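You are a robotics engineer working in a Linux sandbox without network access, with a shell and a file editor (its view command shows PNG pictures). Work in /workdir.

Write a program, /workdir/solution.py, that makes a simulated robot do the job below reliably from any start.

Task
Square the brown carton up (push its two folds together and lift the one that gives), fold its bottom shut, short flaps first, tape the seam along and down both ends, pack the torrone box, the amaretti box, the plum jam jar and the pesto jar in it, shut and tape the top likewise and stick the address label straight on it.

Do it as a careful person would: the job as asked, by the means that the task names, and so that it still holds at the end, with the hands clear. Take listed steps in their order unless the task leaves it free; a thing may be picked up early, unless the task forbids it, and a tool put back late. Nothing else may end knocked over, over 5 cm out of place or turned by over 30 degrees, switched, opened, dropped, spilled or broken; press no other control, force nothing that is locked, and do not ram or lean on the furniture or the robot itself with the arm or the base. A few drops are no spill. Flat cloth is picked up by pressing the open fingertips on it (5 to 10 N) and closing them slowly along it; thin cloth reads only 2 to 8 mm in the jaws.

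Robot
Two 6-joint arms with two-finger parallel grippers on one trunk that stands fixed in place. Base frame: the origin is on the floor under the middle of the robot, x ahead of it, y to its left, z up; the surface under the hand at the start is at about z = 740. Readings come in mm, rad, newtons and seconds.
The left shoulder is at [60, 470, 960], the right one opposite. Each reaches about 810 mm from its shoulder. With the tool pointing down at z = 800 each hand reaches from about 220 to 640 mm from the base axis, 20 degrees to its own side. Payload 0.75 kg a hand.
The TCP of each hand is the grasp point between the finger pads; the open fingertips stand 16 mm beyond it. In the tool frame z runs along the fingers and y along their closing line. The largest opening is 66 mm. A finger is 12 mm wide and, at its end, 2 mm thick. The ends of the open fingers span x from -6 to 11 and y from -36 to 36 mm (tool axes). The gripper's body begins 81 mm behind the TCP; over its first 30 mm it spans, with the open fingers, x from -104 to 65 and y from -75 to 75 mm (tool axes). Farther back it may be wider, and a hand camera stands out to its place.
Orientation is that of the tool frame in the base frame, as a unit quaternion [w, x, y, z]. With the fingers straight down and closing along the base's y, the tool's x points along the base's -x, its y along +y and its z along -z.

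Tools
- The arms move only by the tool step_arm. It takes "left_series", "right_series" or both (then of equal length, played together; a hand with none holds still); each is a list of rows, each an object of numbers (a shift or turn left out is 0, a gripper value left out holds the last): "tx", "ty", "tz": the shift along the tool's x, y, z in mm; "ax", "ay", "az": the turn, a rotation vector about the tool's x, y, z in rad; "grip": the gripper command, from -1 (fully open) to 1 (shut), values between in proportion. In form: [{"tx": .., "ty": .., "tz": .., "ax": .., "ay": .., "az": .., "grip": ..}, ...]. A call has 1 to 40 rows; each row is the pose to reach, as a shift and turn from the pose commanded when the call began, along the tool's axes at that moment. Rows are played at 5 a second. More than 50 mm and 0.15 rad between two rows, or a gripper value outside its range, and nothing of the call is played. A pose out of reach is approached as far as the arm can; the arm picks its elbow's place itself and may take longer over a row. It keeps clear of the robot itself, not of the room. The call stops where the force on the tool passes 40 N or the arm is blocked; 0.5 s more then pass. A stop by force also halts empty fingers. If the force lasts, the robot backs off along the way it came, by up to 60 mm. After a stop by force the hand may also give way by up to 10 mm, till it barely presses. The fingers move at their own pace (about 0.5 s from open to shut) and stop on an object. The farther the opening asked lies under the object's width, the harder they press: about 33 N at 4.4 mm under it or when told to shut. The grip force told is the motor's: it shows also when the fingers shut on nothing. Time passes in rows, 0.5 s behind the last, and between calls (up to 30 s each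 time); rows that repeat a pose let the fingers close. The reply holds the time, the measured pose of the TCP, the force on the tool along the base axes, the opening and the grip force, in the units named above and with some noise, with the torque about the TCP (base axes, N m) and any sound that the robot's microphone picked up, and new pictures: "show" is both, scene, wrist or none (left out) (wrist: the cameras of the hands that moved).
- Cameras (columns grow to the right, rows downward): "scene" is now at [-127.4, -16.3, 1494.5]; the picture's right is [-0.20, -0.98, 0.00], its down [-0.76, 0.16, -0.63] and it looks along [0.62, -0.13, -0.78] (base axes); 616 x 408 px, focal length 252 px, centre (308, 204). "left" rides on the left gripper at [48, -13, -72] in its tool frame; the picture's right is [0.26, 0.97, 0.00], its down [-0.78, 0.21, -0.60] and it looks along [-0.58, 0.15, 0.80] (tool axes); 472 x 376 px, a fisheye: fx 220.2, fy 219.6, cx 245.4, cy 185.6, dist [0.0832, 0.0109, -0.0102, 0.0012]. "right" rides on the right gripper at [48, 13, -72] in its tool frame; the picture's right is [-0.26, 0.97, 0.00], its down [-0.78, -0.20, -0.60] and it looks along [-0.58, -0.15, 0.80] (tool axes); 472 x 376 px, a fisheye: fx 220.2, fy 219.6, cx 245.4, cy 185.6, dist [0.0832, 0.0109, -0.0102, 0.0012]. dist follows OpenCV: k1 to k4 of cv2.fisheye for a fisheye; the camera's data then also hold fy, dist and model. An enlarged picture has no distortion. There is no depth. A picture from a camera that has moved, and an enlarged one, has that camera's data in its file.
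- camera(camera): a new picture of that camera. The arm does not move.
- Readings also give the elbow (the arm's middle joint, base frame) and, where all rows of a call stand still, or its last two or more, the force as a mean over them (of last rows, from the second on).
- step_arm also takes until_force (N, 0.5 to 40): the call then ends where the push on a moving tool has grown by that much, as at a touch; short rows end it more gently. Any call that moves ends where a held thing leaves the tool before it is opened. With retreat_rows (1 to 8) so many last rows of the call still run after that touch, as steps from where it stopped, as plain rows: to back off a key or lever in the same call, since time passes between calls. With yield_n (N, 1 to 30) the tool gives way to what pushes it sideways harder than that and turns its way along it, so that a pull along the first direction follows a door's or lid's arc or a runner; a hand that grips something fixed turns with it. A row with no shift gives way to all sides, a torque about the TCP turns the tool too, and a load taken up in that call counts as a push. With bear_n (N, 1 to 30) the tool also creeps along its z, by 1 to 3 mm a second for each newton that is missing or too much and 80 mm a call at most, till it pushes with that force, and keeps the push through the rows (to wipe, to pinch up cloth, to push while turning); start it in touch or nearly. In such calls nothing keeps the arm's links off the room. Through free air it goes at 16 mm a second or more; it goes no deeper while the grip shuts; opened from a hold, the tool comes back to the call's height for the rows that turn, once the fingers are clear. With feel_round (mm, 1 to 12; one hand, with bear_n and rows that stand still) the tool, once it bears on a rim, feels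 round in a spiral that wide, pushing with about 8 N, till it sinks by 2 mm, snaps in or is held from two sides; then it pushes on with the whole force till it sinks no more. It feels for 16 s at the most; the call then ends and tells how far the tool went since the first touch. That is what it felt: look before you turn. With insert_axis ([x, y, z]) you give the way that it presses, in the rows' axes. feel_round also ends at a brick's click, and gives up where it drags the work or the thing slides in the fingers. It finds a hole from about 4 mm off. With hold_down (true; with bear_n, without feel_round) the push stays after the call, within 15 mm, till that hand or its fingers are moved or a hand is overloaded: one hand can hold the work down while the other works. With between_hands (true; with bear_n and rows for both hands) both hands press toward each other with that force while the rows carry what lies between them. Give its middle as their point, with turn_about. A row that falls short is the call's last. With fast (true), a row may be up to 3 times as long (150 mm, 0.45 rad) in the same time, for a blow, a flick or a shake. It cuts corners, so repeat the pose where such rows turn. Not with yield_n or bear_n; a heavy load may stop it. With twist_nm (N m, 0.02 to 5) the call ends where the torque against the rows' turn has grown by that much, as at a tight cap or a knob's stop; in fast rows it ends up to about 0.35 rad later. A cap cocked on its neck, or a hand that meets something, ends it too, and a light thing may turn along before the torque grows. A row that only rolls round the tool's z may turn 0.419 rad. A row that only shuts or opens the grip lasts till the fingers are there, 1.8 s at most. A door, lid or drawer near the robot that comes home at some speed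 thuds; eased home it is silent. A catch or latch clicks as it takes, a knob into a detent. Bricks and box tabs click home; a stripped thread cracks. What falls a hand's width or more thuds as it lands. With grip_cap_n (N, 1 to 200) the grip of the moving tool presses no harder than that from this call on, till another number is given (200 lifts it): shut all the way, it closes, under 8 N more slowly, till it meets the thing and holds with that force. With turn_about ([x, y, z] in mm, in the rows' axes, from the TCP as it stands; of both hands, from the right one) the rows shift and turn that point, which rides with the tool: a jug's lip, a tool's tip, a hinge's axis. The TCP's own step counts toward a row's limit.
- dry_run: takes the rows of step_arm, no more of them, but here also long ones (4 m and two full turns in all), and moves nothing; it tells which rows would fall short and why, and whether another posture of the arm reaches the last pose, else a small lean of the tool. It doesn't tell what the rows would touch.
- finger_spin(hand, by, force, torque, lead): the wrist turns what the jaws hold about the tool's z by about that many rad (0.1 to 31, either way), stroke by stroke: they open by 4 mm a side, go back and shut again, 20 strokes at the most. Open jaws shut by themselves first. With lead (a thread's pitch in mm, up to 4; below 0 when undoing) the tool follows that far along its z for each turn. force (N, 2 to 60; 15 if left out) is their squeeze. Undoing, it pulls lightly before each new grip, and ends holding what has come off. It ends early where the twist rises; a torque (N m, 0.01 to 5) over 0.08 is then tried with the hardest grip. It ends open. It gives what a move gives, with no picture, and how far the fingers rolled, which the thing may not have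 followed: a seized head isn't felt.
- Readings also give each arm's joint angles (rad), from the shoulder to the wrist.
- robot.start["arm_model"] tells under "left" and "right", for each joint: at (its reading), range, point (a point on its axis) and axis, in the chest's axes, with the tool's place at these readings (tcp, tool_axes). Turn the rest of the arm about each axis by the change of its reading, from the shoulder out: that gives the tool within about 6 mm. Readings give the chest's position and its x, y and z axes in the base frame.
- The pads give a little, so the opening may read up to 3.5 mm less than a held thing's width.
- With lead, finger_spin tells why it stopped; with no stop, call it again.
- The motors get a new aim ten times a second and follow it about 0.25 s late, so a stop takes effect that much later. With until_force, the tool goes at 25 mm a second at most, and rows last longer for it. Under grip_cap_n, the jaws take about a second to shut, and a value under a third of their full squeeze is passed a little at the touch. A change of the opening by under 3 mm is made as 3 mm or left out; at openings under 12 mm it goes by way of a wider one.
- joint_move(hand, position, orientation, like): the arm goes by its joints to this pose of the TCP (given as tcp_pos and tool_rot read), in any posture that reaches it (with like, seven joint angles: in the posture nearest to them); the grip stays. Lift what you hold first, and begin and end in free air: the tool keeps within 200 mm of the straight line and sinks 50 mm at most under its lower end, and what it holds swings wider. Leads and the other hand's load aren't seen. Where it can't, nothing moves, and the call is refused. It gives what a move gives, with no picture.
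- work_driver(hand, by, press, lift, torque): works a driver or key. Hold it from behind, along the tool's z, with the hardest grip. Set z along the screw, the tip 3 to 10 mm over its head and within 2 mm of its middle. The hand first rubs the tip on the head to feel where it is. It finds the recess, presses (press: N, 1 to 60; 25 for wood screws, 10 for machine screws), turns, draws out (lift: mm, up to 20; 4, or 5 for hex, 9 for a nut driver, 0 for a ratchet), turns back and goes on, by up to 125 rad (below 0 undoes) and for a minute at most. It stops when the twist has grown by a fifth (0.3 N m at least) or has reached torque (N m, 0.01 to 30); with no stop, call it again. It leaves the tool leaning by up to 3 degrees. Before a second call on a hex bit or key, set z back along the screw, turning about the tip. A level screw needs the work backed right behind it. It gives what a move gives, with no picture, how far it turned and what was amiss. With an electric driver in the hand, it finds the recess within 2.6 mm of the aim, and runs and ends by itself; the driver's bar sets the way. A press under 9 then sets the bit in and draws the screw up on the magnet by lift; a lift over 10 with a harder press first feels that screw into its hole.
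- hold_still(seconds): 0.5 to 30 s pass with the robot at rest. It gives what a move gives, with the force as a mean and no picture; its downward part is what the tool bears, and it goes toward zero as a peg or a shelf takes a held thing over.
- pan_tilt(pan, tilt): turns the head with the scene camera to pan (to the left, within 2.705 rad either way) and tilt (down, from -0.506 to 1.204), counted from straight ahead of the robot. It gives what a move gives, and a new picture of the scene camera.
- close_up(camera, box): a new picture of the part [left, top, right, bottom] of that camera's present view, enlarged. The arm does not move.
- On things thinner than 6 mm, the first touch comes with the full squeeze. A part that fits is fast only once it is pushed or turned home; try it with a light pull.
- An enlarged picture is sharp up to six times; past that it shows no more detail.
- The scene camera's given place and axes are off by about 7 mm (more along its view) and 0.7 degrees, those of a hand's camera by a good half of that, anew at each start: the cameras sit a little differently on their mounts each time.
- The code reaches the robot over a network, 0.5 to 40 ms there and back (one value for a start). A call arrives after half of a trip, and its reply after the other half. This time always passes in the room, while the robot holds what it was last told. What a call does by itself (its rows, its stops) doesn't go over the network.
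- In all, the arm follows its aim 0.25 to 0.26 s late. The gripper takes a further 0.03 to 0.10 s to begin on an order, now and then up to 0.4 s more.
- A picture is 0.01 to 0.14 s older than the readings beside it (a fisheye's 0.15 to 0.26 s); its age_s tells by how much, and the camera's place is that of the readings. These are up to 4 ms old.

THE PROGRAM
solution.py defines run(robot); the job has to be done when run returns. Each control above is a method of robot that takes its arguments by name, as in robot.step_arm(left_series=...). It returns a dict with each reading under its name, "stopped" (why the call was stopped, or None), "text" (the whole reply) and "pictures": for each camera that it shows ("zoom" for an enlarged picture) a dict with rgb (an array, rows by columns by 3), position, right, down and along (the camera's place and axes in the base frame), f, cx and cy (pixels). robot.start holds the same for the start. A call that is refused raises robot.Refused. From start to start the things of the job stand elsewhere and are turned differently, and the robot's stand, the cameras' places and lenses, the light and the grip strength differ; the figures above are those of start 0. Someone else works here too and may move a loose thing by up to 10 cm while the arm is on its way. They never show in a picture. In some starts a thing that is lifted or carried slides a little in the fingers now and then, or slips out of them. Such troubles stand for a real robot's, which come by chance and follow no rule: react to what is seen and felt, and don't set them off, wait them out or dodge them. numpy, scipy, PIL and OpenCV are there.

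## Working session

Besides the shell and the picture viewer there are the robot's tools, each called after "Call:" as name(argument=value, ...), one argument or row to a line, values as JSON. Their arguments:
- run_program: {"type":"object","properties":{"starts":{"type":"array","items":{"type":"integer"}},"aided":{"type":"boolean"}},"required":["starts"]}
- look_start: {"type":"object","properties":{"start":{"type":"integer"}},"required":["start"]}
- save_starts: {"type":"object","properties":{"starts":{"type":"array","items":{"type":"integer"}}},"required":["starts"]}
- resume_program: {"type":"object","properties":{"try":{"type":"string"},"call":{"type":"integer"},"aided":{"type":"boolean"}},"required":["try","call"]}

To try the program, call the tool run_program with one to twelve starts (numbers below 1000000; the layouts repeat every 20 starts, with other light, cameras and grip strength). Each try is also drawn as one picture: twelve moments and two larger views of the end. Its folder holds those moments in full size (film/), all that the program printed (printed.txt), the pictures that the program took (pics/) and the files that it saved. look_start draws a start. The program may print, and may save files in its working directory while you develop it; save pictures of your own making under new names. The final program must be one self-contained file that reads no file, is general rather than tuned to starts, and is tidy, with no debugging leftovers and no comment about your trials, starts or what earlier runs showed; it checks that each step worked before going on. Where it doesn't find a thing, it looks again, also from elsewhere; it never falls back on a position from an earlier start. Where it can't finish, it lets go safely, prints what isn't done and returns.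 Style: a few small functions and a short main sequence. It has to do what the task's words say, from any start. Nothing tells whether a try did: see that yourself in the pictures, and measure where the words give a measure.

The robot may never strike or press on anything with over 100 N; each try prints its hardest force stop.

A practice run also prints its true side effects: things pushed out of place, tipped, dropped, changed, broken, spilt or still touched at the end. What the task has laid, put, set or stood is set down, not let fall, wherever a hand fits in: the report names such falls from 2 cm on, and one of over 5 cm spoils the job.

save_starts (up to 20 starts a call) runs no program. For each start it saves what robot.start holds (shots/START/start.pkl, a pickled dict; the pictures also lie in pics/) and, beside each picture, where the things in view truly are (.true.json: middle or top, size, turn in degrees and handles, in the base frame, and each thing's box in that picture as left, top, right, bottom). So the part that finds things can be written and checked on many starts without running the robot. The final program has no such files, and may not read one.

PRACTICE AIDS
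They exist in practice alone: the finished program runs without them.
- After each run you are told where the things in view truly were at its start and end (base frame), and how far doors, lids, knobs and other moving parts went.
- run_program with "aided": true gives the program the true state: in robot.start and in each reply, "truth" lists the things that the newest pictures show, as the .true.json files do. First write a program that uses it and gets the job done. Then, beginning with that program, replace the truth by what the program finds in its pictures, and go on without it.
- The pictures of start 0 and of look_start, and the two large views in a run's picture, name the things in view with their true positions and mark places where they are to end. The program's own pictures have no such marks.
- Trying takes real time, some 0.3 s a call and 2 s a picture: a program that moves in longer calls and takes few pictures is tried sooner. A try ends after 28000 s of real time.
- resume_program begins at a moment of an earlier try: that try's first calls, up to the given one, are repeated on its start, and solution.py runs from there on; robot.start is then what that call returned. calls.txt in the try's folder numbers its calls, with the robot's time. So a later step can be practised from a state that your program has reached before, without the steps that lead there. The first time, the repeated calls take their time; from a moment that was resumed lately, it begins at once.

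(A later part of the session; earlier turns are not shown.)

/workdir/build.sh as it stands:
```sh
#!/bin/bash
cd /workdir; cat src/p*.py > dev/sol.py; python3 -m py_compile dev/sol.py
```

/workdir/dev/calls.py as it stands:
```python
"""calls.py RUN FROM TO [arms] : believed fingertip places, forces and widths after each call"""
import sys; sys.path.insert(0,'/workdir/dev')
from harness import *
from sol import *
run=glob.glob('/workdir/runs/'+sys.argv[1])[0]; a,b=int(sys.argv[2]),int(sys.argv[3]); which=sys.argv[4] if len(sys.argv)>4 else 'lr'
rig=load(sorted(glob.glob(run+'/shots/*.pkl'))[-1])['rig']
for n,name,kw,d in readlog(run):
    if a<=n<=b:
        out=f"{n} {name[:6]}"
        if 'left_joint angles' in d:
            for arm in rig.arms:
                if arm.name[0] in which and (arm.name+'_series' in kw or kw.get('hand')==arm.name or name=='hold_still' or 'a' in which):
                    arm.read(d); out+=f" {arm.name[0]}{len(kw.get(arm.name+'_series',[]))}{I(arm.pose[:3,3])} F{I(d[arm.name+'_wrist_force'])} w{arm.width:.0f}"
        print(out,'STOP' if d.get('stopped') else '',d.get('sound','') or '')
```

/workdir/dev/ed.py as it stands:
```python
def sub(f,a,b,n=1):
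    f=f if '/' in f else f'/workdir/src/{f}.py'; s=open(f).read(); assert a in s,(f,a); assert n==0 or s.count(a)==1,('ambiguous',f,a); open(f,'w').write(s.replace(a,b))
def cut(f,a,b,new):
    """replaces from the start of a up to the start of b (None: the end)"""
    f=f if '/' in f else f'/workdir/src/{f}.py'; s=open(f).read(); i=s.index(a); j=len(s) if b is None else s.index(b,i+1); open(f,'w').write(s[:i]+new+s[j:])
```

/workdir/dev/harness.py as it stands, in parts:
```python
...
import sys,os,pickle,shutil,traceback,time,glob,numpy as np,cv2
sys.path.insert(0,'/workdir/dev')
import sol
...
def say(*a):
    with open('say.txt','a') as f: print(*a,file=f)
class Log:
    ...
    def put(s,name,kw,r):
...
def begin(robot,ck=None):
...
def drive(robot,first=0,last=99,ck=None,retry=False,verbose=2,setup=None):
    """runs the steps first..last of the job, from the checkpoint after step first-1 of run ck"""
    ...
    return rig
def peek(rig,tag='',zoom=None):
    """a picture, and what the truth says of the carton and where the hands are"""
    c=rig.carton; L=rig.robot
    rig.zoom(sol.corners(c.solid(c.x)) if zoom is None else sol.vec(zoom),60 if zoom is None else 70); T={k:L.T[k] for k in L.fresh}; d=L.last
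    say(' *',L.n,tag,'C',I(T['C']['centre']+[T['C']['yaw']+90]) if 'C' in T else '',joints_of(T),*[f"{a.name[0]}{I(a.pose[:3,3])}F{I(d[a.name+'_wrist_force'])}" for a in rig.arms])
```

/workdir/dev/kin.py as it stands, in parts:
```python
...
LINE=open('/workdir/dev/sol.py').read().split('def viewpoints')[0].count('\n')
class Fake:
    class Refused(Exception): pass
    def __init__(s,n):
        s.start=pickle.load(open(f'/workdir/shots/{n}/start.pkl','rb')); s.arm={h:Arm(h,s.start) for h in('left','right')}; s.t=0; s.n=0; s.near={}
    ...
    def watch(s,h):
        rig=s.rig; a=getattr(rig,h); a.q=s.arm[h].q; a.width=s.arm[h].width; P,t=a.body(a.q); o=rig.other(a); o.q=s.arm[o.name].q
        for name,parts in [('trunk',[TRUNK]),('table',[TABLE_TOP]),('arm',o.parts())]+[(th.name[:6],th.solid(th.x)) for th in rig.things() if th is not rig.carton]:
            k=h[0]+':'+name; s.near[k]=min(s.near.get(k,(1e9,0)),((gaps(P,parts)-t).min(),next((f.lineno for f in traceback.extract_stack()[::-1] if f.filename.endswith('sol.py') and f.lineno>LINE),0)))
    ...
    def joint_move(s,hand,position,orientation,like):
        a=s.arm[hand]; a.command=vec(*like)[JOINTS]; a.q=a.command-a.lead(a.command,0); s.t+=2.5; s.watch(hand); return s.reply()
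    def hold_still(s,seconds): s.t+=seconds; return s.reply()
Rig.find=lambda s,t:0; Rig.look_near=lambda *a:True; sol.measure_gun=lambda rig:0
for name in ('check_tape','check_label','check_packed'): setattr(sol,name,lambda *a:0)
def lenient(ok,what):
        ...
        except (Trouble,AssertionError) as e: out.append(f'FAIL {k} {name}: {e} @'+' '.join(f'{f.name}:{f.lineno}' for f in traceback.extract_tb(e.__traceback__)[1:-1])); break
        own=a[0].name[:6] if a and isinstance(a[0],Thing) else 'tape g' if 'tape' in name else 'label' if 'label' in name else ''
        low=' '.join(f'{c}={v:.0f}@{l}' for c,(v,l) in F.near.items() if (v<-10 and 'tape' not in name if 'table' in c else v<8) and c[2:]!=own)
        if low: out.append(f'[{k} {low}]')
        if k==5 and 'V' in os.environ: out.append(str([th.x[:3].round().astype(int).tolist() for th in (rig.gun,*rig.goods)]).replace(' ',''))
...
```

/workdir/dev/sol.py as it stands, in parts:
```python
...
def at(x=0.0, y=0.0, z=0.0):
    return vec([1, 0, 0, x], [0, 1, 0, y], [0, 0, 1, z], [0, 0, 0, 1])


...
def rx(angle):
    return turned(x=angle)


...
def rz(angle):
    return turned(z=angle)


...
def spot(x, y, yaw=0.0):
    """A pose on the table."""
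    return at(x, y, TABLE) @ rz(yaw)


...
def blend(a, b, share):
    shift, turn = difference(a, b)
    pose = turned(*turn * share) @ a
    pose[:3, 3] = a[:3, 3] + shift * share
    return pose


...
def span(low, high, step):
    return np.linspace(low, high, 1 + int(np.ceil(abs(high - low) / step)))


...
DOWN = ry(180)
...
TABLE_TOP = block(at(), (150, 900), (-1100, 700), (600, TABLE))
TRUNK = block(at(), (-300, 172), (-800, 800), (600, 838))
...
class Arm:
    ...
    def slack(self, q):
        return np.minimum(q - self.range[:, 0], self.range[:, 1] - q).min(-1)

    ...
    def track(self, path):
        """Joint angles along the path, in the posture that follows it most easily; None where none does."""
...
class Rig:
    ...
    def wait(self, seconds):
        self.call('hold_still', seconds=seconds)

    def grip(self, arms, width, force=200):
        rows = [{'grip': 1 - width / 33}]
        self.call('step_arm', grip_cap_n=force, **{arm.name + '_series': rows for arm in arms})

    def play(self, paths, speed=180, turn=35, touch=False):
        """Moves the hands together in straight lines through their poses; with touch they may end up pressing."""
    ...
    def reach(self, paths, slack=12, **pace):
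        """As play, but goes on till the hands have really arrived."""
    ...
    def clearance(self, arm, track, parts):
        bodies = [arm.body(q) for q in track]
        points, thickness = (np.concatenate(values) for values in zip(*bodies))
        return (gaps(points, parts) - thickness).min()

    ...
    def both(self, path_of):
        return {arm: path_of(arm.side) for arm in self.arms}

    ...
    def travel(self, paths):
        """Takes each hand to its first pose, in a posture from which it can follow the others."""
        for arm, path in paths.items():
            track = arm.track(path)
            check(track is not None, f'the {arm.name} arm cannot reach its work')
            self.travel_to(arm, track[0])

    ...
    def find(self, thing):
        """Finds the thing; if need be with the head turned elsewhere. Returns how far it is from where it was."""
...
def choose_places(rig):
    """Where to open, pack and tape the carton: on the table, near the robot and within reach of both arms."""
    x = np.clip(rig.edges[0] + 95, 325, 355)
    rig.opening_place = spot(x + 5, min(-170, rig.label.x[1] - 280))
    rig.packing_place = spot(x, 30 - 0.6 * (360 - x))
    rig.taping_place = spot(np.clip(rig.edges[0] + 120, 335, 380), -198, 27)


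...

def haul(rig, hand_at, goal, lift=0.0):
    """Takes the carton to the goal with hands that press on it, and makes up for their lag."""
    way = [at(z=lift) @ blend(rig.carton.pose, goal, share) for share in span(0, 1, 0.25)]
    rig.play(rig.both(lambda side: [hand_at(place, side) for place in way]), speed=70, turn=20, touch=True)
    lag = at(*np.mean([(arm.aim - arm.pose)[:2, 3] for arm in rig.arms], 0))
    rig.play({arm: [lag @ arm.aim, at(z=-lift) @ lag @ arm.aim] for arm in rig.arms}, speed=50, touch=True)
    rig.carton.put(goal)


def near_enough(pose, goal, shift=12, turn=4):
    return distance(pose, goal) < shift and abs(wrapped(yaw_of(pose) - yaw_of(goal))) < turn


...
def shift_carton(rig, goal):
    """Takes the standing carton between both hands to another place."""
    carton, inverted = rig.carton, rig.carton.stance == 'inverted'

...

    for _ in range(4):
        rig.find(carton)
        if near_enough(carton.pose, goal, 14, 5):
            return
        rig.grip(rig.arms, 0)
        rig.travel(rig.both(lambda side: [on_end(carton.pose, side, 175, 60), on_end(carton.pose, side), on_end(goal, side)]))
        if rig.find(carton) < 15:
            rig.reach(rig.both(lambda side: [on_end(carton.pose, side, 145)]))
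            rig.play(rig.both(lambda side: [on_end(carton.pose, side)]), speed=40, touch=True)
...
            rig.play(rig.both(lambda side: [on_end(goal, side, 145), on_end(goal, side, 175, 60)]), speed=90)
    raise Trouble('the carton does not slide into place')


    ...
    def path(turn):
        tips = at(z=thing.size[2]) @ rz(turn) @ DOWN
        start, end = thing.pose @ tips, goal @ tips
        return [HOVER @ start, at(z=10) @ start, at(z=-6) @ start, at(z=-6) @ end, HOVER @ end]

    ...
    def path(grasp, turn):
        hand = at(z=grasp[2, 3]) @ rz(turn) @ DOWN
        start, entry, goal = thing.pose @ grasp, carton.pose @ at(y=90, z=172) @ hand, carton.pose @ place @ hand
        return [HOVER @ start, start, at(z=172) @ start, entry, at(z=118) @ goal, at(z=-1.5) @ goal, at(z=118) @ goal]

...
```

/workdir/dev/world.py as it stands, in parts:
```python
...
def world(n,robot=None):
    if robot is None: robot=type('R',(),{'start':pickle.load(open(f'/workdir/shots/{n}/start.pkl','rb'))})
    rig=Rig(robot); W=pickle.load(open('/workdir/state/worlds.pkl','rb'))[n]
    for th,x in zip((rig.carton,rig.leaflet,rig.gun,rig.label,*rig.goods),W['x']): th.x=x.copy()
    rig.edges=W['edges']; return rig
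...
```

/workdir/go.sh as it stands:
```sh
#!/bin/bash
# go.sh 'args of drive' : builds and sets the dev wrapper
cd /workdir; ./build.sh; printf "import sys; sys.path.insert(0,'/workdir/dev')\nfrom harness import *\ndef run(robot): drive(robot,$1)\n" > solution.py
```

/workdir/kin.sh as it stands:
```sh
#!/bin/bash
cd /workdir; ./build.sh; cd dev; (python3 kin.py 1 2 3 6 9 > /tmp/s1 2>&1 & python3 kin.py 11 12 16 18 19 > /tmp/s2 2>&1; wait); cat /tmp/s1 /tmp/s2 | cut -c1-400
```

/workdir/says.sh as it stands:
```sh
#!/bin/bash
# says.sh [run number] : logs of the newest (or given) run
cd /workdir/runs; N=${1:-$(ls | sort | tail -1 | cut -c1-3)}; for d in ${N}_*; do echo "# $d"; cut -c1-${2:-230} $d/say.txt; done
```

Call:
resume_program(
  try="060_start19",
  call=365,
  aided=true,
)

```text
start 19: the program ran to its end; ended at 466 s after 31 calls; force stops 0; side effects: none; picture: runs/064_start19/film.png
truly, at the start (base frame, mm): brown carton middle [386.0, -151.0, 742.0], turned -124.0 degrees; torrone box middle [296.0, 94.0, 755.0], turned -91.0 degrees; brown carton inside top [345.0, -124.0, 823.0], turned -124.0 degrees; amaretti box middle [393.0, 90.0, 758.0], turned -89.0 degrees; plum jam jar middle [262.0, 219.0, 770.0], turned -55.0 degrees; pesto jar middle [380.0, 220.0, 770.0], turned -88.0 degrees; address label middle [490.0, 82.0, 815.0], turned -77.0 degrees; brown carton left wall middle [405.0, -122.0, 748.0], turned to 2.0 degrees (shut 90.0, open 0.0); brown carton left top flap middle [482.0, -174.0, 748.0], turned to 0.0 degrees (shut 90.0, open 0.0); brown carton front top flap middle [466.0, -205.0, 742.0], turned to 0.0 degrees (shut 90.0, open 0.0); brown carton back wall middle [297.0, -284.0, 751.0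], turned to 178.0 degrees (shut 90.0, open 0.0); brown carton left bottom flap middle [329.0, -71.0, 748.0], turned to 0.0 degrees (shut 90.0, open 0.0); brown carton front bottom flap middle [306.0, -98.0, 742.0], turned to 0.0 degrees (shut 90.0, open 0.0); brown carton back top flap middle [377.0, -338.0, 751.0], turned to 0.0 degrees (shut 90.0, open 0.0); brown carton back bottom flap middle [217.0, -231.0, 751.0], turned to 0.0 degrees (shut 90.0, open 0.0); label feeder middle [515.0, 88.0, 777.0], turned -77.0 degrees
truly, at the end (base frame, mm): brown carton middle [254.0, 17.0, 876.0], turned -92.0 degrees; torrone box middle [588.0, 455.0, 755.0], turned 3.0 degrees; amaretti box middle [428.0, 439.0, 758.0], turned 0.0 degrees; plum jam jar middle [583.0, 378.0, 770.0], turned -55.0 degrees; pesto jar middle [314.0, 442.0, 770.0], turned -88.0 degrees; address label middle [490.0, 82.0, 815.0], turned -77.0 degrees; brown carton left wall middle [340.0, 127.0, 876.0], turned to 87.6 degrees (shut 90.0, open 0.0); brown carton right wall middle [332.0, -106.0, 876.0], turned to 87.6 degrees (shut 90.0, open 0.0); brown carton left bottom flap middle [337.0, 87.0, 926.0], turned to 93.4 degrees (shut 90.0, open 0.0); brown carton right bottom flap middle [335.0, -66.0, 924.0], turned to 96.6 degrees (shut 90.0, open 0.0); brown carton left top flap middle [340.0, 127.0, 784.0], turned to 0.0 degrees (shut 90.0, open 0.0); brown carton right top flap middle [332.0, -106.0, 784.0], turned to 0.0 degrees (shut 90.0, open 0.0); brown carton front bottom flap middle [287.0, 16.0, 957.0], turned to 53.2 degrees (shut 90.0, open 0.0); brown carton back wall middle [417.0, 4.0, 876.0], turned to 92.4 degrees (shut 90.0, open 0.0); brown carton back bottom flap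 middle [385.0, 6.0, 956.0], turned to 53.2 degrees (shut 90.0, open 0.0); brown carton front top flap middle [255.0, 17.0, 780.0], turned to 0.9 degrees (shut 90.0, open 0.0)
truly, parts that move: brown carton left wall turns from 90 (shut) to 0 (open) degrees: 2 at the start, 2 to 87.6 on the way, 87.6 at the end; brown carton left top flap turns from 90 (shut) to 0 (open) degrees: 0 at the start, 0 to 0 on the way, 0 at the end; brown carton front top flap turns from 90 (shut) to 0 (open) degrees: 0 at the start, 0 to 1 on the way, 0.9 at the end; brown carton back wall turns from 90 (shut) to 0 (open) degrees: 178 at the start, 92.4 to 178 on the way, 92.4 at the end; brown carton left bottom flap turns from 90 (shut) to 0 (open) degrees: 0 at the start, 0 to 93.4 on the way, 93.4 at the end; brown carton front bottom flap turns from 90 (shut) to 0 (open) degrees: 0 at the start, 0 to 53.3 on the way, 53.2 at the end; brown carton back top flap turns from 90 (shut) to 0 (open) degrees: 0 at the start, 0 to 0 on the way, 0 at the end; brown carton back bottom flap turns from 90 (shut) to 0 (open) degrees: 0 at the start, 0 to 53.3 on the way, 53.2 at the end
```

```bash
cd /workdir; ./says.sh
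```

```text
# 064_start19
 * 374 clasp C [251 21 876 -2] kB53 k92 fB53 lB93 l88 rB97 r88 l[364 139 870]F[-5 24 0] r[341 -105 866]F[-8 -27 -0]
 * 376 up20 C [252 21 876 -2] kB53 k92 fB53 lB93 l88 rB97 r88 l[365 139 892]F[-0 20 -5] r[342 -105 887]F[-3 -22 -6]
 * 378 x30 C [253 24 876 -3] kB53 k92 fB53 lB93 l88 rB97 r88 l[394 138 893]F[-7 21 1] r[373 -106 889]F[-9 -22 1]
 * 380 back C [253 24 876 -3] kB53 k92 fB53 lB93 l88 rB97 r88 l[369 140 873]F[9 13 -1] r[346 -105 871]F[6 -11 -2]
 * 389 clasp C [253 17 876 -2] kB53 k92 fB53 lB93 l88 rB97 r88 l[360 135 870]F[-4 19 3] r[344 -106 870]F[-7 -21 2]
 * 391 up20 C [253 17 876 -2] kB53 k92 fB53 lB93 l88 rB97 r88 l[361 136 889]F[0 17 -4] r[343 -106 890]F[-3 -17 -5]
 * 393 x30 C [254 18 876 -2] kB53 k92 fB53 lB93 l88 rB97 r88 l[392 133 892]F[-6 16 2] r[372 -108 893]F[-7 -17 1]
 * 395 back C [254 19 876 -2] kB53 k92 fB53 lB93 l88 rB97 r88 l[364 137 875]F[7 13 -2] r[346 -105 875]F[2 -13 2]
```

```bash
cd /workdir; cat > solution.py <<'E'
import sys; sys.path.insert(0,'/workdir/dev')
from harness import *
from sol import *
def run(robot):
    rig=begin(robot,('060_start19','6')); carton=rig.carton
    for name,lean,roll,w,gap,h in(('level',90,180,0,105,140),('level66',90,180,66,105,140),('flip',45,-90,0,100,140),('back',55,180,0,100,140),('low',50,90,0,100,100)):
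        def on_end(side,gap,z,dx=0): return carton.pose @ at(dx, side * gap, z) @ rx(-lean * side) @ rz(-roll * side) @ DOWN
        try:
            rig.grip(rig.arms,w); rig.find(carton)
            rig.travel(rig.both(lambda s:[on_end(s,175,200),on_end(s,111,h)]))
            rig.reach(rig.both(lambda s:[on_end(s,145,h)]))
            for tag,z,dx in(('up25',25,0),('x30',25,30)):
                rig.play(rig.both(lambda s:[on_end(s,gap,h)]*(dx==0)+[on_end(s,gap,h+z,dx)]),speed=40,touch=True); peek(rig,name+' '+tag)
            rig.wait(5); peek(rig,'later')
            rig.play(rig.both(lambda s:[on_end(s,gap,h)]),speed=40,touch=True)
            rig.play(rig.both(lambda s:[on_end(s,150,h),on_end(s,175,200)]))
        except Trouble as e: say(name,e)
E
sed -i "s/joints_of(T),\*\[f\"{a.name/joints_of(T) if joints else '',*[f\"{a.name/; s/def peek(rig,tag='',zoom=None):/def peek(rig,tag='',zoom=None,joints=False):/" dev/harness.py
```

```text
(no output)
```

Call:
resume_program(
  try="060_start19",
  call=365,
  aided=true,
)

```text
start 19: the program ran to its end; ended at 544 s after 81 calls; force stops 0; side effects: none; picture: runs/065_start19/film.png
truly, at the start (base frame, mm): brown carton middle [386.0, -151.0, 742.0], turned -124.0 degrees; torrone box middle [296.0, 94.0, 755.0], turned -91.0 degrees; brown carton inside top [345.0, -124.0, 823.0], turned -124.0 degrees; amaretti box middle [393.0, 90.0, 758.0], turned -89.0 degrees; plum jam jar middle [262.0, 219.0, 770.0], turned -55.0 degrees; pesto jar middle [380.0, 220.0, 770.0], turned -88.0 degrees; address label middle [490.0, 82.0, 815.0], turned -77.0 degrees; brown carton left wall middle [405.0, -122.0, 748.0], turned to 2.0 degrees (shut 90.0, open 0.0); brown carton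 left top flap middle [482.0, -174.0, 748.0], turned to 0.0 degrees (shut 90.0, open 0.0); brown carton front top flap middle [466.0, -205.0, 742.0], turned to 0.0 degrees (shut 90.0, open 0.0); brown carton back wall middle [297.0, -284.0, 751.0], turned to 178.0 degrees (shut 90.0, open 0.0); brown carton left bottom flap middle [329.0, -71.0, 748.0], turned to 0.0 degrees (shut 90.0, open 0.0); brown carton front bottom flap middle [306.0, -98.0, 742.0], turned to 0.0 degrees (shut 90.0, open 0.0); brown carton back top flap middle [377.0, -338.0, 751.0], turned to 0.0 degrees (shut 90.0, open 0.0); brown carton back bottom flap middle [217.0, -231.0, 751.0], turned to 0.0 degrees (shut 90.0, open 0.0); label feeder middle [515.0, 88.0, 777.0], turned -77.0 degrees
truly, at the end (base frame, mm): brown carton middle [273.0, 8.0, 876.0], turned -82.0 degrees; torrone box middle [588.0, 455.0, 755.0], turned 3.0 degrees; amaretti box middle [428.0, 439.0, 758.0], turned 0.0 degrees; plum jam jar middle [583.0, 378.0, 770.0], turned -55.0 degrees; pesto jar middle [314.0, 442.0, 770.0], turned -88.0 degrees; address label middle [491.0, 82.0, 815.0], turned -77.0 degrees; brown carton right wall middle [371.0, -100.0, 876.0], turned to 87.6 degrees (shut 90.0, open 0.0); brown carton left wall middle [338.0, 132.0, 876.0], turned to 87.6 degrees (shut 90.0, open 0.0); brown carton right bottom flap middle [366.0, -59.0, 924.0], turned to 96.5 degrees (shut 90.0, open 0.0); brown carton left bottom flap middle [342.0, 91.0, 926.0], turned to 93.3 degrees (shut 90.0, open 0.0); brown carton left top flap middle [338.0, 132.0, 784.0], turned to 0.0 degrees (shut 90.0, open 0.0); brown carton right top flap middle [370.0, -100.0, 784.0], turned to 0.0 degrees (shut 90.0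, open 0.0); brown carton front bottom flap middle [305.0, 12.0, 957.0], turned to 53.1 degrees (shut 90.0, open 0.0); brown carton back bottom flap middle [403.0, 20.0, 957.0], turned to 53.1 degrees (shut 90.0, open 0.0); brown carton back wall middle [436.0, 24.0, 876.0], turned to 92.4 degrees (shut 90.0, open 0.0); brown carton front top flap middle [273.0, 8.0, 780.0], turned to 0.5 degrees (shut 90.0, open 0.0)
truly, parts that move: brown carton left wall turns from 90 (shut) to 0 (open) degrees: 2 at the start, 2 to 89 on the way, 87.6 at the end; brown carton left top flap turns from 90 (shut) to 0 (open) degrees: 0 at the start, 0 to 0 on the way, 0 at the end; brown carton front top flap turns from 90 (shut) to 0 (open) degrees: 0 at the start, -0.8 to 1 on the way, 0.5 at the end; brown carton back wall turns from 90 (shut) to 0 (open) degrees: 178 at the start, 91 to 178 on the way, 92.4 at the end; brown carton left bottom flap turns from 90 (shut) to 0 (open) degrees: 0 at the start, 0 to 93.4 on the way, 93.3 at the end; brown carton front bottom flap turns from 90 (shut) to 0 (open) degrees: 0 at the start, 0 to 53.3 on the way, 53.1 at the end; brown carton back top flap turns from 90 (shut) to 0 (open) degrees: 0 at the start, 0 to 0 on the way, 0 at the end; brown carton back bottom flap turns from 90 (shut) to 0 (open) degrees: 0 at the start, 0 to 53.3 on the way, 53.1 at the end
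```

```bash
cd /workdir; ./says.sh
```

```text
# 065_start19
 * 378 level up25 C [268 21 898 -5]  l[363 135 904]F[4 13 -6] r[341 -102 898]F[2 -13 -8]
 * 380 level x30 C [296 19 915 -4]  l[387 133 902]F[-6 14 4] r[371 -105 900]F[-7 -15 4]
 * 382 later C [297 18 916 -4]  l[388 133 903]F[-4 14 4] r[372 -105 900]F[-5 -14 2]
 * 393 level66 up25 C [278 24 902 -4]  l[372 137 905]F[5 14 -7] r[351 -100 902]F[3 -13 -7]
 * 395 level66 x30 C [297 20 919 -4]  l[396 134 904]F[-6 13 3] r[377 -104 900]F[-6 -14 4]
 * 397 later C [298 20 920 -4]  l[398 134 905]F[-4 11 2] r[378 -104 900]F[-5 -13 2]
 * 408 flip up25 C [259 22 876 -1]  l[363 143 895]F[0 16 -5] r[350 -102 895]F[-3 -17 -5]
 * 410 flip x30 C [259 22 876 -1]  l[393 142 894]F[-6 16 1] r[382 -103 896]F[-7 -17 -0]
 * 412 later C [259 22 876 -1]  l[395 142 895]F[-4 16 0] r[383 -103 897]F[-6 -16 0]
 * 423 back up25 C [271 20 898 1]  l[361 141 895]F[-0 16 -6] r[361 -97 894]F[-1 -16 -6]
 * 425 back x30 C [301 16 911 3]  l[387 140 896]F[-7 15 0] r[392 -98 895]F[-8 -17 0]
 * 427 later C [302 16 913 3]  l[388 140 897]F[-6 15 0] r[393 -99 895]F[-4 -15 1]
 * 440 low up25 C [270 11 876 7]  l[363 144 853]F[-2 17 -5] r[382 -99 857]F[-1 -16 -6]
 * 442 low x30 C [272 5 876 8]  l[390 143 856]F[-7 16 2] r[411 -100 859]F[-7 -16 1]
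 * 444 later C [272 5 876 8]  l[391 143 856]F[-6 16 1] r[413 -100 859]F[-5 -16 1]
```

```bash
cd /workdir; python3 dev/calls.py 059_start19 157 164;  python3 - <<'E'
import sys; sys.path.insert(0,'/workdir/dev')
from ed import *
cut('p7','def haul','def near_enough','''def haul(rig, hand_at, goal):
    """Slides the carton to the goal with hands that press on it, and makes up for their lag."""
    way = [blend(rig.carton.pose, goal, share) for share in span(0, 1, 0.25)]
    rig.play(rig.both(lambda side: [hand_at(place, side) for place in way]), speed=70, turn=20, touch=True)
    lag = at(*np.mean([(arm.aim - arm.pose)[:2, 3] for arm in rig.arms], 0))
    rig.play({arm: [lag @ arm.aim] for arm in rig.arms}, speed=50, touch=True)
    rig.carton.put(goal)


''')
sub('p7','''    carton, inverted = rig.carton, rig.carton.stance == 'inverted'

    def on_end(place, side, gap=111, z=0.0):
        return place @ at(0, side * gap, z + (172 if inverted else 67)) @ rx(-40 * side) @ rz(-90 * side) @ DOWN
''','''    carton, height = rig.carton, 125 if rig.carton.stance == 'inverted' else 70

    def on_end(place, side, gap=107, z=0.0):
        return place @ at(0, side * gap, height + z) @ rx(-52 * side) @ DOWN
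''')
sub('p7',"haul(rig, on_end, goal, 20 if inverted else 0)","haul(rig, on_end, goal)")
E
sed -i "s/^Rig.find=lambda s,t:0;/def fake_find(s,t):\n    if t is s.carton and t.stance=='lying': t.x[3]=38 if t.x[3]<12 else 38.5 if t.x[3]==38 else 39 if t.x[3]==38.5 else 88\n    return 0\nRig.find=fake_find;/; s/^for name in ('check_tape'/Rig.find=fake_find\nfor name in ('check_tape'/" dev/kin.py; sed -i "s/t.x\[3\]=38 if t.x\[3\]<12 else 38.5 if t.x\[3\]==38 else 39 if t.x\[3\]==38.5 else 88/t.x[3]=38 if t.x[3]<12 else 38.5 if t.x[3]==38 else 88/; s/own=a\[0\].name\[:6\] if a and isinstance(a\[0\],Thing) else/own=a[0].name[:6] if a and isinstance(a[0],Thing) else/; s/if low: out.append/if low and k>1: out.append/" dev/kin.py; ./kin.sh
```

```text
157 step_a l1[584 461 838] F[0 1 -3] w33  
158 joint_ l0[394 94 851] F[6 -7 -1] w33  
159 step_a l2[394 94 785] F[0 -0 2] w33  
160 step_a l1[395 96 784] F[5 -7 -3] w33  
161 step_a l1[396 97 786] F[4 -6 -3] w33  
162 step_a l9[366 98 776] F[6 -6 -1] w33  
163 step_a l3[363 98 852] F[1 -0 -3] w33  
164 camera  
1 sim 404s 193 calls cpu 4s FAIL 8 turn the carton upright: the left arm cannot follow its path @turn_upright:1204 shift_carton:1225 reach:772 play:755 plan:284 lenient:43
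2 sim 967s 483 calls cpu 11s [9 l:trunk=5@1272]
3 sim 956s 474 calls cpu 9s [9 l:trunk=5@1272]
6 sim 959s 473 calls cpu 9s [9 l:trunk=5@1272]
9 sim 968s 484 calls cpu 8s [9 l:trunk=5@1272]
11 sim 977s 487 calls cpu 10s [9 l:trunk=5@1272] [18 l:trunk=-1@1616]
12 sim 815s 396 calls cpu 8s FAIL 17 tape the top: a hand is held up @tape_seam:1592 reach:775 lenient:43
16 sim 958s 478 calls cpu 9s [9 l:trunk=5@1272]
18 sim 443s 223 calls cpu 5s FAIL 8 turn the carton upright: the left arm cannot follow its path @turn_upright:1204 shift_carton:1225 reach:772 play:755 plan:284 lenient:43
19 sim 973s 484 calls cpu 9s [9 l:trunk=5@1272]
```

```bash
cd /workdir; cat > /tmp/a.py <<'E'
import sys; sys.path.insert(0,'/workdir/dev')
from world import *
np.set_printoptions(precision=2)
rig=world(1); choose_places(rig); L=rig.left
for roll in(0,180):
  for lean in (52,62):
    for h in(125,70):
        on_end=lambda place,side,gap=107,z=0: place @ at(0, side * gap, h + z) @ rx(-lean * side) @rz(roll)@ DOWN
        for x in(335,380):
            out=[]
            for arm in rig.arms:
                s=arm.side; T=spot(x,-198,27); P=spot(x-15,20)
                t=arm.track([on_end(T,s,175,60),on_end(T,s,145),on_end(T,s),on_end(P,s),on_end(P,s,175,60)])
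                out.append('none' if t is None else f'slack {arm.slack(t).min():.2f} bend {np.abs(t[:,4]).min():.2f} trunk {rig.clearance(arm,t,[TRUNK]):.0f} table {rig.clearance(arm,t,[TABLE_TOP]):.0f}')
            print(roll,lean,h,x,out)
E
python3 /tmp/a.py
```

```text
0 52 125 335 ['slack 0.40 bend 0.08 trunk 38 table 97', 'slack 0.58 bend 0.66 trunk 110 table 97']
0 52 125 380 ['slack 0.24 bend 0.03 trunk 76 table 97', 'slack 0.52 bend 0.72 trunk 149 table 97']
0 52 70 335 ['slack 0.54 bend 0.16 trunk 11 table 42', 'slack 0.60 bend 0.67 trunk 91 table 42']
0 52 70 380 ['slack 0.50 bend 0.08 trunk 51 table 42', 'slack 0.49 bend 0.71 trunk 136 table 42']
0 62 125 335 ['slack 0.64 bend 0.29 trunk 26 table 94', 'slack 0.48 bend 0.83 trunk 102 table 94']
0 62 125 380 ['slack 0.60 bend 0.24 trunk 68 table 94', 'slack 0.42 bend 0.85 trunk 144 table 94']
0 62 70 335 ['slack 0.51 bend 0.43 trunk 1 table 39', 'slack 0.50 bend 0.88 trunk 91 table 39']
0 62 70 380 ['slack 0.47 bend 0.37 trunk 44 table 39', 'slack 0.40 bend 0.88 trunk 136 table 39']
180 52 125 335 ['none', 'slack 0.34 bend 0.65 trunk 85 table 97']
180 52 125 380 ['slack 0.61 bend 0.04 trunk 72 table 97', 'slack 0.31 bend 0.71 trunk 110 table 97']
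180 52 70 335 ['slack 0.54 bend 0.16 trunk 16 table 42', 'slack 0.61 bend 0.67 trunk 40 table 42']
180 52 70 380 ['slack 0.50 bend 0.09 trunk 23 table 42', 'slack 0.51 bend 0.70 trunk 81 table 42']
180 62 125 335 ['slack 0.64 bend 0.30 trunk 21 table 94', 'slack 0.49 bend 0.82 trunk 68 table 94']
180 62 125 380 ['slack 0.60 bend 0.24 trunk 60 table 94', 'slack 0.42 bend 0.85 trunk 98 table 94']
180 62 70 335 ['slack 0.51 bend 0.43 trunk 5 table 39', 'slack 0.51 bend 0.88 trunk 33 table 39']
180 62 70 380 ['slack 0.47 bend 0.38 trunk 5 table 39', 'slack 0.41 bend 0.88 trunk 78 table 39']
```

```bash
cd /workdir; python3 - <<'E'
import sys; sys.path.insert(0,'/workdir/dev')
from ed import *
sub('p7',"else 70\n","else 88\n")
sub('p7',"rx(-52 * side) @ DOWN","rx(-66 * side) @ DOWN")
sub('/workdir/dev/kin.py',"        for name,parts in [(","        if not s.joint: s.near[h[0]+':bend']=min(s.near.get(h[0]+':bend',(1e9,0)),(abs(a.q[4])*50,next((f.lineno for f in traceback.extract_stack()[::-1] if f.filename.endswith('sol.py') and f.lineno>LINE),0)))\n        for name,parts in [(")
sub('/workdir/dev/kin.py',"s.t+=2.5; s.watch(hand);","s.t+=2.5; s.joint=1; s.watch(hand); s.joint=0;")
sub('/workdir/dev/kin.py',"    class Refused(Exception): pass","    class Refused(Exception): pass\n    joint=0")
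E
./kin.sh; sed -n '1272p;1592p;1616p' dev/sol.py
```

```text
1 sim 795s 375 calls cpu 7s FAIL 17 tape the top: a hand is held up @tape_seam:1592 reach:775 lenient:45
2 sim 970s 484 calls cpu 10s [9 l:trunk=5@1272] [16 l:bend=8@1272] [18 l:bend=7@1643]
3 sim 959s 475 calls cpu 9s [9 l:trunk=5@1272] [16 l:bend=8@1272] [18 l:bend=7@1643]
6 sim 962s 474 calls cpu 9s [9 l:trunk=5@1272] [16 l:bend=8@1272] [18 l:bend=7@1643]
9 sim 970s 485 calls cpu 9s [9 l:trunk=5@1272] [16 l:bend=8@1272] [18 l:bend=7@1643]
11 sim 979s 488 calls cpu 9s [9 l:trunk=5@1272] [16 l:bend=8@1272] [18 l:bend=7@1643 l:trunk=-1@1616]
12 sim 824s 401 calls cpu 7s [16 l:bend=8@1272] FAIL 17 tape the top: a hand is held up @tape_seam:1592 reach:775 lenient:45
16 sim 961s 479 calls cpu 9s [9 l:trunk=5@1272] [16 l:bend=8@1272] [18 l:bend=7@1643]
18 sim 834s 406 calls cpu 9s FAIL 17 tape the top: a hand is held up @tape_seam:1592 reach:775 lenient:45
19 sim 976s 485 calls cpu 9s [9 l:trunk=5@1272] [16 l:bend=8@1272] [18 l:bend=7@1643]
    rig.play({arm: way[1] for arm, way in ways.items()}, speed=60, touch=True)
    rig.reach({left: [holding_side(lid, 25)]})
    rig.reach({arm: way((-30, 0))})
```

```bash
cd /workdir; ./go.sh "7,9,ck='060_start19',verbose=1"
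```

```text
(no output)
```

Call:
resume_program(
  try="060_start19",
  call=365,
  aided=true,
)

```text
start 19: the program ran to its end; ended at 490 s after 51 calls; force stops 0; side effects: none; picture: runs/066_start19/film.png
truly, at the start (base frame, mm): brown carton middle [386.0, -151.0, 742.0], turned -124.0 degrees; torrone box middle [296.0, 94.0, 755.0], turned -91.0 degrees; brown carton inside top [345.0, -124.0, 823.0], turned -124.0 degrees; amaretti box middle [393.0, 90.0, 758.0], turned -89.0 degrees; plum jam jar middle [262.0, 219.0, 770.0], turned -55.0 degrees; pesto jar middle [380.0, 220.0, 770.0], turned -88.0 degrees; address label middle [490.0, 82.0, 815.0], turned -77.0 degrees; brown carton left wall middle [405.0, -122.0, 748.0], turned to 2.0 degrees (shut 90.0, open 0.0); brown carton left top flap middle [482.0, -174.0, 748.0], turned to 0.0 degrees (shut 90.0, open 0.0); brown carton front top flap middle [466.0, -205.0, 742.0], turned to 0.0 degrees (shut 90.0, open 0.0); brown carton back wall middle [297.0, -284.0, 751.0], turned to 178.0 degrees (shut 90.0, open 0.0); brown carton left bottom flap middle [329.0, -71.0, 748.0], turned to 0.0 degrees (shut 90.0, open 0.0); brown carton front bottom flap middle [306.0, -98.0, 742.0], turned to 0.0 degrees (shut 90.0, open 0.0); brown carton back top flap middle [377.0, -338.0, 751.0], turned to 0.0 degrees (shut 90.0, open 0.0); brown carton back bottom flap middle [217.0, -231.0, 751.0], turned to 0.0 degrees (shut 90.0, open 0.0); label feeder middle [515.0, 88.0, 777.0], turned -77.0 degrees
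truly, at the end (base frame, mm): brown carton middle [285.0, -223.0, 876.0], turned -61.0 degrees; torrone box middle [588.0, 455.0, 755.0], turned 3.0 degrees; brown carton inside top [357.0, -184.0, 926.0], turned -61.0 degrees; amaretti box middle [428.0, 439.0, 758.0], turned 0.0 degrees; plum jam jar middle [583.0, 378.0, 770.0], turned -55.0 degrees; pesto jar middle [314.0, 442.0, 770.0], turned -88.0 degrees; address label middle [490.0, 82.0, 815.0], turned -77.0 degrees; brown carton left wall middle [303.0, -84.0, 876.0], turned to 87.6 degrees (shut 90.0, open 0.0); brown carton right wall middle [415.0, -289.0, 876.0], turned to 87.6 degrees (shut 90.0, open 0.0); brown carton left bottom flap middle [321.0, -120.0, 926.0], turned to 93.4 degrees (shut 90.0, open 0.0); brown carton right bottom flap middle [397.0, -253.0, 924.0], turned to 96.6 degrees (shut 90.0, open 0.0); brown carton left top flap middle [303.0, -84.0, 784.0], turned to 0.0 degrees (shut 90.0, open 0.0); brown carton right top flap middle [414.0, -289.0, 784.0], turned to 0.0 degrees (shut 90.0, open 0.0); brown carton front bottom flap middle [314.0, -207.0, 957.0], turned to 53.1 degrees (shut 90.0, open 0.0); brown carton back bottom flap middle [404.0, -166.0, 957.0], turned to 53.2 degrees (shut 90.0, open 0.0); brown carton back wall middle [432.0, -150.0, 876.0], turned to 92.4 degrees (shut 90.0, open 0.0)
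truly, parts that move: brown carton left wall turns from 90 (shut) to 0 (open) degrees: 2 at the start, 2 to 87.6 on the way, 87.6 at the end; brown carton left top flap turns from 90 (shut) to 0 (open) degrees: 0 at the start, 0 to 0 on the way, 0 at the end; brown carton front top flap turns from 90 (shut) to 0 (open) degrees: 0 at the start, 0 to 1 on the way, 0.9 at the end; brown carton back wall turns from 90 (shut) to 0 (open) degrees: 178 at the start, 92.4 to 178 on the way, 92.4 at the end; brown carton left bottom flap turns from 90 (shut) to 0 (open) degrees: 0 at the start, 0 to 93.4 on the way, 93.4 at the end; brown carton front bottom flap turns from 90 (shut) to 0 (open) degrees: 0 at the start, 0 to 53.3 on the way, 53.1 at the end; brown carton back top flap turns from 90 (shut) to 0 (open) degrees: 0 at the start, 0 to 0 on the way, 0 at the end; brown carton back bottom flap turns from 90 (shut) to 0 (open) degrees: 0 at the start, 0 to 53.3 on the way, 53.2 at the end
```

```bash
cd /workdir; ./says.sh
```

```text
# 066_start19
   366 head carton 0.89 [337 15 -4 88 55 99 53 98] err[3 2 1] kB53 k92 fB53 lB93 l88 rB97 r88
   372 head carton 0.89 [337 15 -4 88 55 100 53 98] err[3 2 1] kB53 k92 fB53 lB93 l88 rB97 r88
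   380 head carton 0.75 [368 -179 29 87 51 101 50 94] err[5 2 0] kB53 k92 fB53 lB93 l88 rB97 r88
   384 head carton 0.77 [368 -179 29 87 51 100 50 94] err[5 2 0] kB53 k92 fB53 lB93 l88 rB97 r88
   392 head carton 0.76 [367 -179 29 87 51 99 50 94] err[4 1 0] kB53 k92 fB53 lB93 l88 rB97 r88
   396 head carton 0.77 [367 -179 29 87 51 98 50 93] err[4 1 0] kB53 k92 fB53 lB93 l88 rB97 r88
   404 head carton 0.77 [365 -181 29 87 51 97 50 93] err[5 2 1] kB53 k92 fB53 lB93 l88 rB97 r88
   408 head carton 0.77 [365 -181 29 87 51 97 50 93] err[5 2 1] kB53 k92 fB53 lB93 l88 rB97 r88
FAIL 7 Trouble('the carton does not slide into place') call 415 @tape_seam:1575 shift_carton:1229
```

```bash
cd /workdir; python3 dev/calls.py 066_start19 373 392 | grep -v -e close -e joint
```

```text
373 step_a l2[346 160 862] F[-4 2 3] w0 r2[327 -131 865] F[-3 -3 2] w0  
374 step_a l1[350 159 865] F[-2 1 -4] w0 r1[329 -128 866] F[1 -1 3] w0  
375 step_a l1[349 159 865] F[1 0 -4] w0 r1[326 -129 865] F[5 1 -4] w0  
376 step_a l5[355 134 862] F[-4 13 2] w0 r5[333 -103 858] F[-6 -15 2] w0  
377 step_a l20[278 -99 854] F[-7 16 3] w0 r20[390 -308 864] F[-1 -8 2] w0  
378 step_a l1[281 -95 859] F[-3 -1 -4] w0 r1[394 -303 865] F[-1 -10 2] w0  
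379 step_a l7[256 -41 925] F[3 -5 -5] w0 r7[413 -353 929] F[0 1 -4] w0  
381 step_a l1[256 -40 924] F[2 -5 -4] w0 r1[413 -353 929] F[-1 0 -4] w0  
385 step_a l2[299 -52 865] F[-4 4 4] w0 r2[439 -306 864] F[2 -1 2] w0  
386 step_a l1[300 -52 865] F[1 1 2] w0  
387 step_a l1[300 -51 864] F[2 -5 -5] w0  
388 step_a l5[308 -82 856] F[-8 15 3] w0 r5[429 -287 863] F[13 -7 -4] w0  
389 step_a l5[277 -99 853] F[-6 15 3] w0 r5[393 -307 864] F[12 -8 -3] w0  
390 step_a l1[276 -96 857] F[-2 0 -4] w0 r1[392 -304 865] F[9 -9 -2] w0  
391 step_a l7[254 -43 925] F[3 -5 -4] w0 r7[412 -352 926] F[-0 2 -3] w0  
```

```bash
cd /workdir; cat > solution.py <<'E'
import sys; sys.path.insert(0,'/workdir/dev')
from harness import *
from sol import *
def run(robot):
    rig=begin(robot,('060_start19','6')); carton=rig.carton
    for name,lean,roll,w,gap,h,lift in(('drag66',66,0,0,107,125,0),('lift66',66,0,0,105,170,25),('drag55',55,0,0,100,95,0)):
        def on_end(side,gap,z,dx=0): return carton.pose @ at(dx, side * gap, z) @ rx(-lean * side) @ rz(-roll * side) @ DOWN
        try:
            rig.grip(rig.arms,w); rig.find(carton)
            rig.travel(rig.both(lambda s:[on_end(s,175,200),on_end(s,111,h)]))
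            rig.reach(rig.both(lambda s:[on_end(s,145,h)]))
            for tag,z,dx in(('on',lift,0),('x20',lift,-20),('x40',lift,-40),('x+',lift,10)):
                rig.play(rig.both(lambda s:[on_end(s,gap,h)]*(dx==0)+[on_end(s,gap,h+z,dx)]),speed=40,touch=True); peek(rig,name+' '+tag)
            rig.play(rig.both(lambda s:[on_end(s,gap,h,10)]),speed=40,touch=True)
            rig.play(rig.both(lambda s:[on_end(s,150,h,10),on_end(s,175,200)])); peek(rig,'off')
        except Trouble as e: say(name,e)
E
```

```text
(no output)
```

Call:
resume_program(
  try="060_start19",
  call=365,
  aided=true,
)

```text
start 19: the program ran to its end; ended at 484 s after 55 calls; force stops 0; side effects: none; picture: runs/067_start19/film.png
truly, at the start (base frame, mm): brown carton middle [386.0, -151.0, 742.0], turned -124.0 degrees; torrone box middle [296.0, 94.0, 755.0], turned -91.0 degrees; brown carton inside top [345.0, -124.0, 823.0], turned -124.0 degrees; amaretti box middle [393.0, 90.0, 758.0], turned -89.0 degrees; plum jam jar middle [262.0, 219.0, 770.0], turned -55.0 degrees; pesto jar middle [380.0, 220.0, 770.0], turned -88.0 degrees; address label middle [490.0, 82.0, 815.0], turned -77.0 degrees; brown carton left wall middle [405.0, -122.0, 748.0], turned to 2.0 degrees (shut 90.0, open 0.0); brown carton left top flap middle [482.0, -174.0, 748.0], turned to 0.0 degrees (shut 90.0, open 0.0); brown carton front top flap middle [466.0, -205.0, 742.0], turned to 0.0 degrees (shut 90.0, open 0.0); brown carton back wall middle [297.0, -284.0, 751.0], turned to 178.0 degrees (shut 90.0, open 0.0); brown carton left bottom flap middle [329.0, -71.0, 748.0], turned to 0.0 degrees (shut 90.0, open 0.0); brown carton front bottom flap middle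 [306.0, -98.0, 742.0], turned to 0.0 degrees (shut 90.0, open 0.0); brown carton back top flap middle [377.0, -338.0, 751.0], turned to 0.0 degrees (shut 90.0, open 0.0); brown carton back bottom flap middle [217.0, -231.0, 751.0], turned to 0.0 degrees (shut 90.0, open 0.0); label feeder middle [515.0, 88.0, 777.0], turned -77.0 degrees
truly, at the end (base frame, mm): brown carton middle [273.0, 8.0, 876.0], turned -85.0 degrees; torrone box middle [588.0, 455.0, 755.0], turned 3.0 degrees; brown carton inside top [355.0, 15.0, 926.0], turned -85.0 degrees; amaretti box middle [428.0, 439.0, 758.0], turned 0.0 degrees; plum jam jar middle [583.0, 378.0, 770.0], turned -55.0 degrees; pesto jar middle [314.0, 442.0, 770.0], turned -88.0 degrees; address label middle [493.0, 82.0, 820.0], turned -77.0 degrees; brown carton right wall middle [364.0, -105.0, 876.0], turned to 87.6 degrees (shut 90.0, open 0.0); brown carton left wall middle [346.0, 128.0, 876.0], turned to 87.6 degrees (shut 90.0, open 0.0); brown carton left bottom flap middle [347.0, 88.0, 926.0], turned to 93.4 degrees (shut 90.0, open 0.0); brown carton right bottom flap middle [363.0, -64.0, 924.0], turned to 96.6 degrees (shut 90.0, open 0.0); brown carton right top flap middle [364.0, -105.0, 784.0], turned to 0.0 degrees (shut 90.0, open 0.0); brown carton left top flap middle [346.0, 128.0, 784.0], turned to 0.0 degrees (shut 90.0, open 0.0); brown carton front bottom flap middle [306.0, 11.0, 957.0], turned to 53.1 degrees (shut 90.0, open 0.0); brown carton back bottom flap middle [404.0, 12.0, 957.0], turned to 53.2 degrees (shut 90.0, open 0.0); brown carton back wall middle [437.0, 15.0, 876.0], turned to 92.4 degrees (shut 90.0, open 0.0)
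truly, parts that move: brown carton left wall turns from 90 (shut) to 0 (open) degrees: 2 at the start, 2 to 87.6 on the way, 87.6 at the end; brown carton left top flap turns from 90 (shut) to 0 (open) degrees: 0 at the start, 0 to 0 on the way, 0 at the end; brown carton front top flap turns from 90 (shut) to 0 (open) degrees: 0 at the start, -1.8 to 2.3 on the way, -0.6 at the end; brown carton back wall turns from 90 (shut) to 0 (open) degrees: 178 at the start, 92.4 to 178 on the way, 92.4 at the end; brown carton left bottom flap turns from 90 (shut) to 0 (open) degrees: 0 at the start, 0 to 93.4 on the way, 93.4 at the end; brown carton front bottom flap turns from 90 (shut) to 0 (open) degrees: 0 at the start, 0 to 53.3 on the way, 53.1 at the end; brown carton back top flap turns from 90 (shut) to 0 (open) degrees: 0 at the start, 0 to 0 on the way, 0 at the end; brown carton back bottom flap turns from 90 (shut) to 0 (open) degrees: 0 at the start, 0 to 53.3 on the way, 53.2 at the end
```

```bash
cd /workdir; ./says.sh
```

```text
# 067_start19
 * 376 drag66 on C [253 18 876 -2]  l[354 133 860]F[-4 13 1] r[338 -104 859]F[-5 -15 1]
 * 378 drag66 x20 C [253 20 876 -2]  l[339 137 862]F[6 8 -4] r[320 -101 861]F[4 -8 -5]
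 * 380 drag66 x40 C [253 20 876 -2]  l[320 138 862]F[6 10 -4] r[299 -99 860]F[4 -9 -5]
 * 382 drag66 x+ C [253 19 876 -2]  l[367 134 861]F[-4 11 3] r[348 -103 859]F[-7 -12 3]
 * 385 off C [253 19 876 -2]  l[350 189 941]F[5 -2 -3] r[328 -159 940]F[4 2 -2]
 * 394 lift66 on C [251 16 878 1]  l[352 136 929]F[-1 14 -5] r[347 -102 928]F[-1 -13 -6]
 * 396 lift66 x20 C [234 14 878 2]  l[332 136 930]F[7 11 -2] r[331 -102 931]F[6 -10 -3]
 * 398 lift66 x40 C [215 15 876 2]  l[312 137 929]F[6 13 -3] r[312 -101 930]F[6 -11 -4]
 * 400 lift66 x+ C [261 14 877 2]  l[361 135 929]F[-5 15 1] r[359 -103 928]F[-8 -16 1]
 * 403 off C [264 15 876 1]  l[343 188 940]F[4 -3 -4] r[332 -158 941]F[5 3 -4]
 * 411 drag55 on C [271 10 876 4]  l[356 136 828]F[-7 21 6] r[368 -102 829]F[-8 -23 5]
 * 413 drag55 x20 C [257 7 876 5]  l[341 133 828]F[6 13 -3] r[356 -105 829]F[8 -11 -3]
 * 415 drag55 x40 C [236 6 876 5]  l[320 133 829]F[6 13 -3] r[336 -104 830]F[8 -13 -3]
 * 417 drag55 x+ C [279 8 876 5]  l[364 135 825]F[-6 16 2] r[379 -103 828]F[-6 -16 3]
 * 420 off C [273 8 876 5]  l[340 188 940]F[-1 0 -4] r[354 -157 940]F[-1 0 -4]
```

```bash
cd /workdir; cat > solution.py <<'E'
import sys; sys.path.insert(0,'/workdir/dev')
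from harness import *
from sol import *
def run(robot):
    rig=drive(robot,3,6,ck='059_start6',verbose=1,setup=lambda rig:setattr(rig.carton,"stance","flat")); carton=rig.carton
    for k,(lean,roll,w,gap,h) in enumerate(((66,0,0,105,125),(40,90,66,103,125),(55,0,0,105,125),(45,0,0,103,125),(78,0,0,105,125),(66,0,0,105,95),(66,0,20,105,125))):
        def on_end(side,gap,z,dx=0): return carton.pose @ at(dx, side * gap, z) @ rx(-lean * side) @ rz(-roll * side) @ DOWN
        try:
            rig.grip(rig.arms,w); rig.find(carton); x0=carton.x[0]; dx=-25 if x0>packing(rig) else 25
            rig.travel(rig.both(lambda s:[on_end(s,175,200),on_end(s,111,h)]))
            rig.reach(rig.both(lambda s:[on_end(s,145,h)]))
            rig.play(rig.both(lambda s:[on_end(s,gap,h)]),speed=40,touch=True); peek(rig,f'{lean} {roll} {w} {h}')
            rig.play(rig.both(lambda s:[on_end(s,gap,h,dx)]),speed=40,touch=True); peek(rig,f'   {dx}')
            rig.play(rig.both(lambda s:[on_end(s,150,h,dx),on_end(s,175,200)]))
        except Trouble as e: say(lean,e)
def packing(rig): return rig.packing_place[0,3]-10
E
```

```text
(no output)
```

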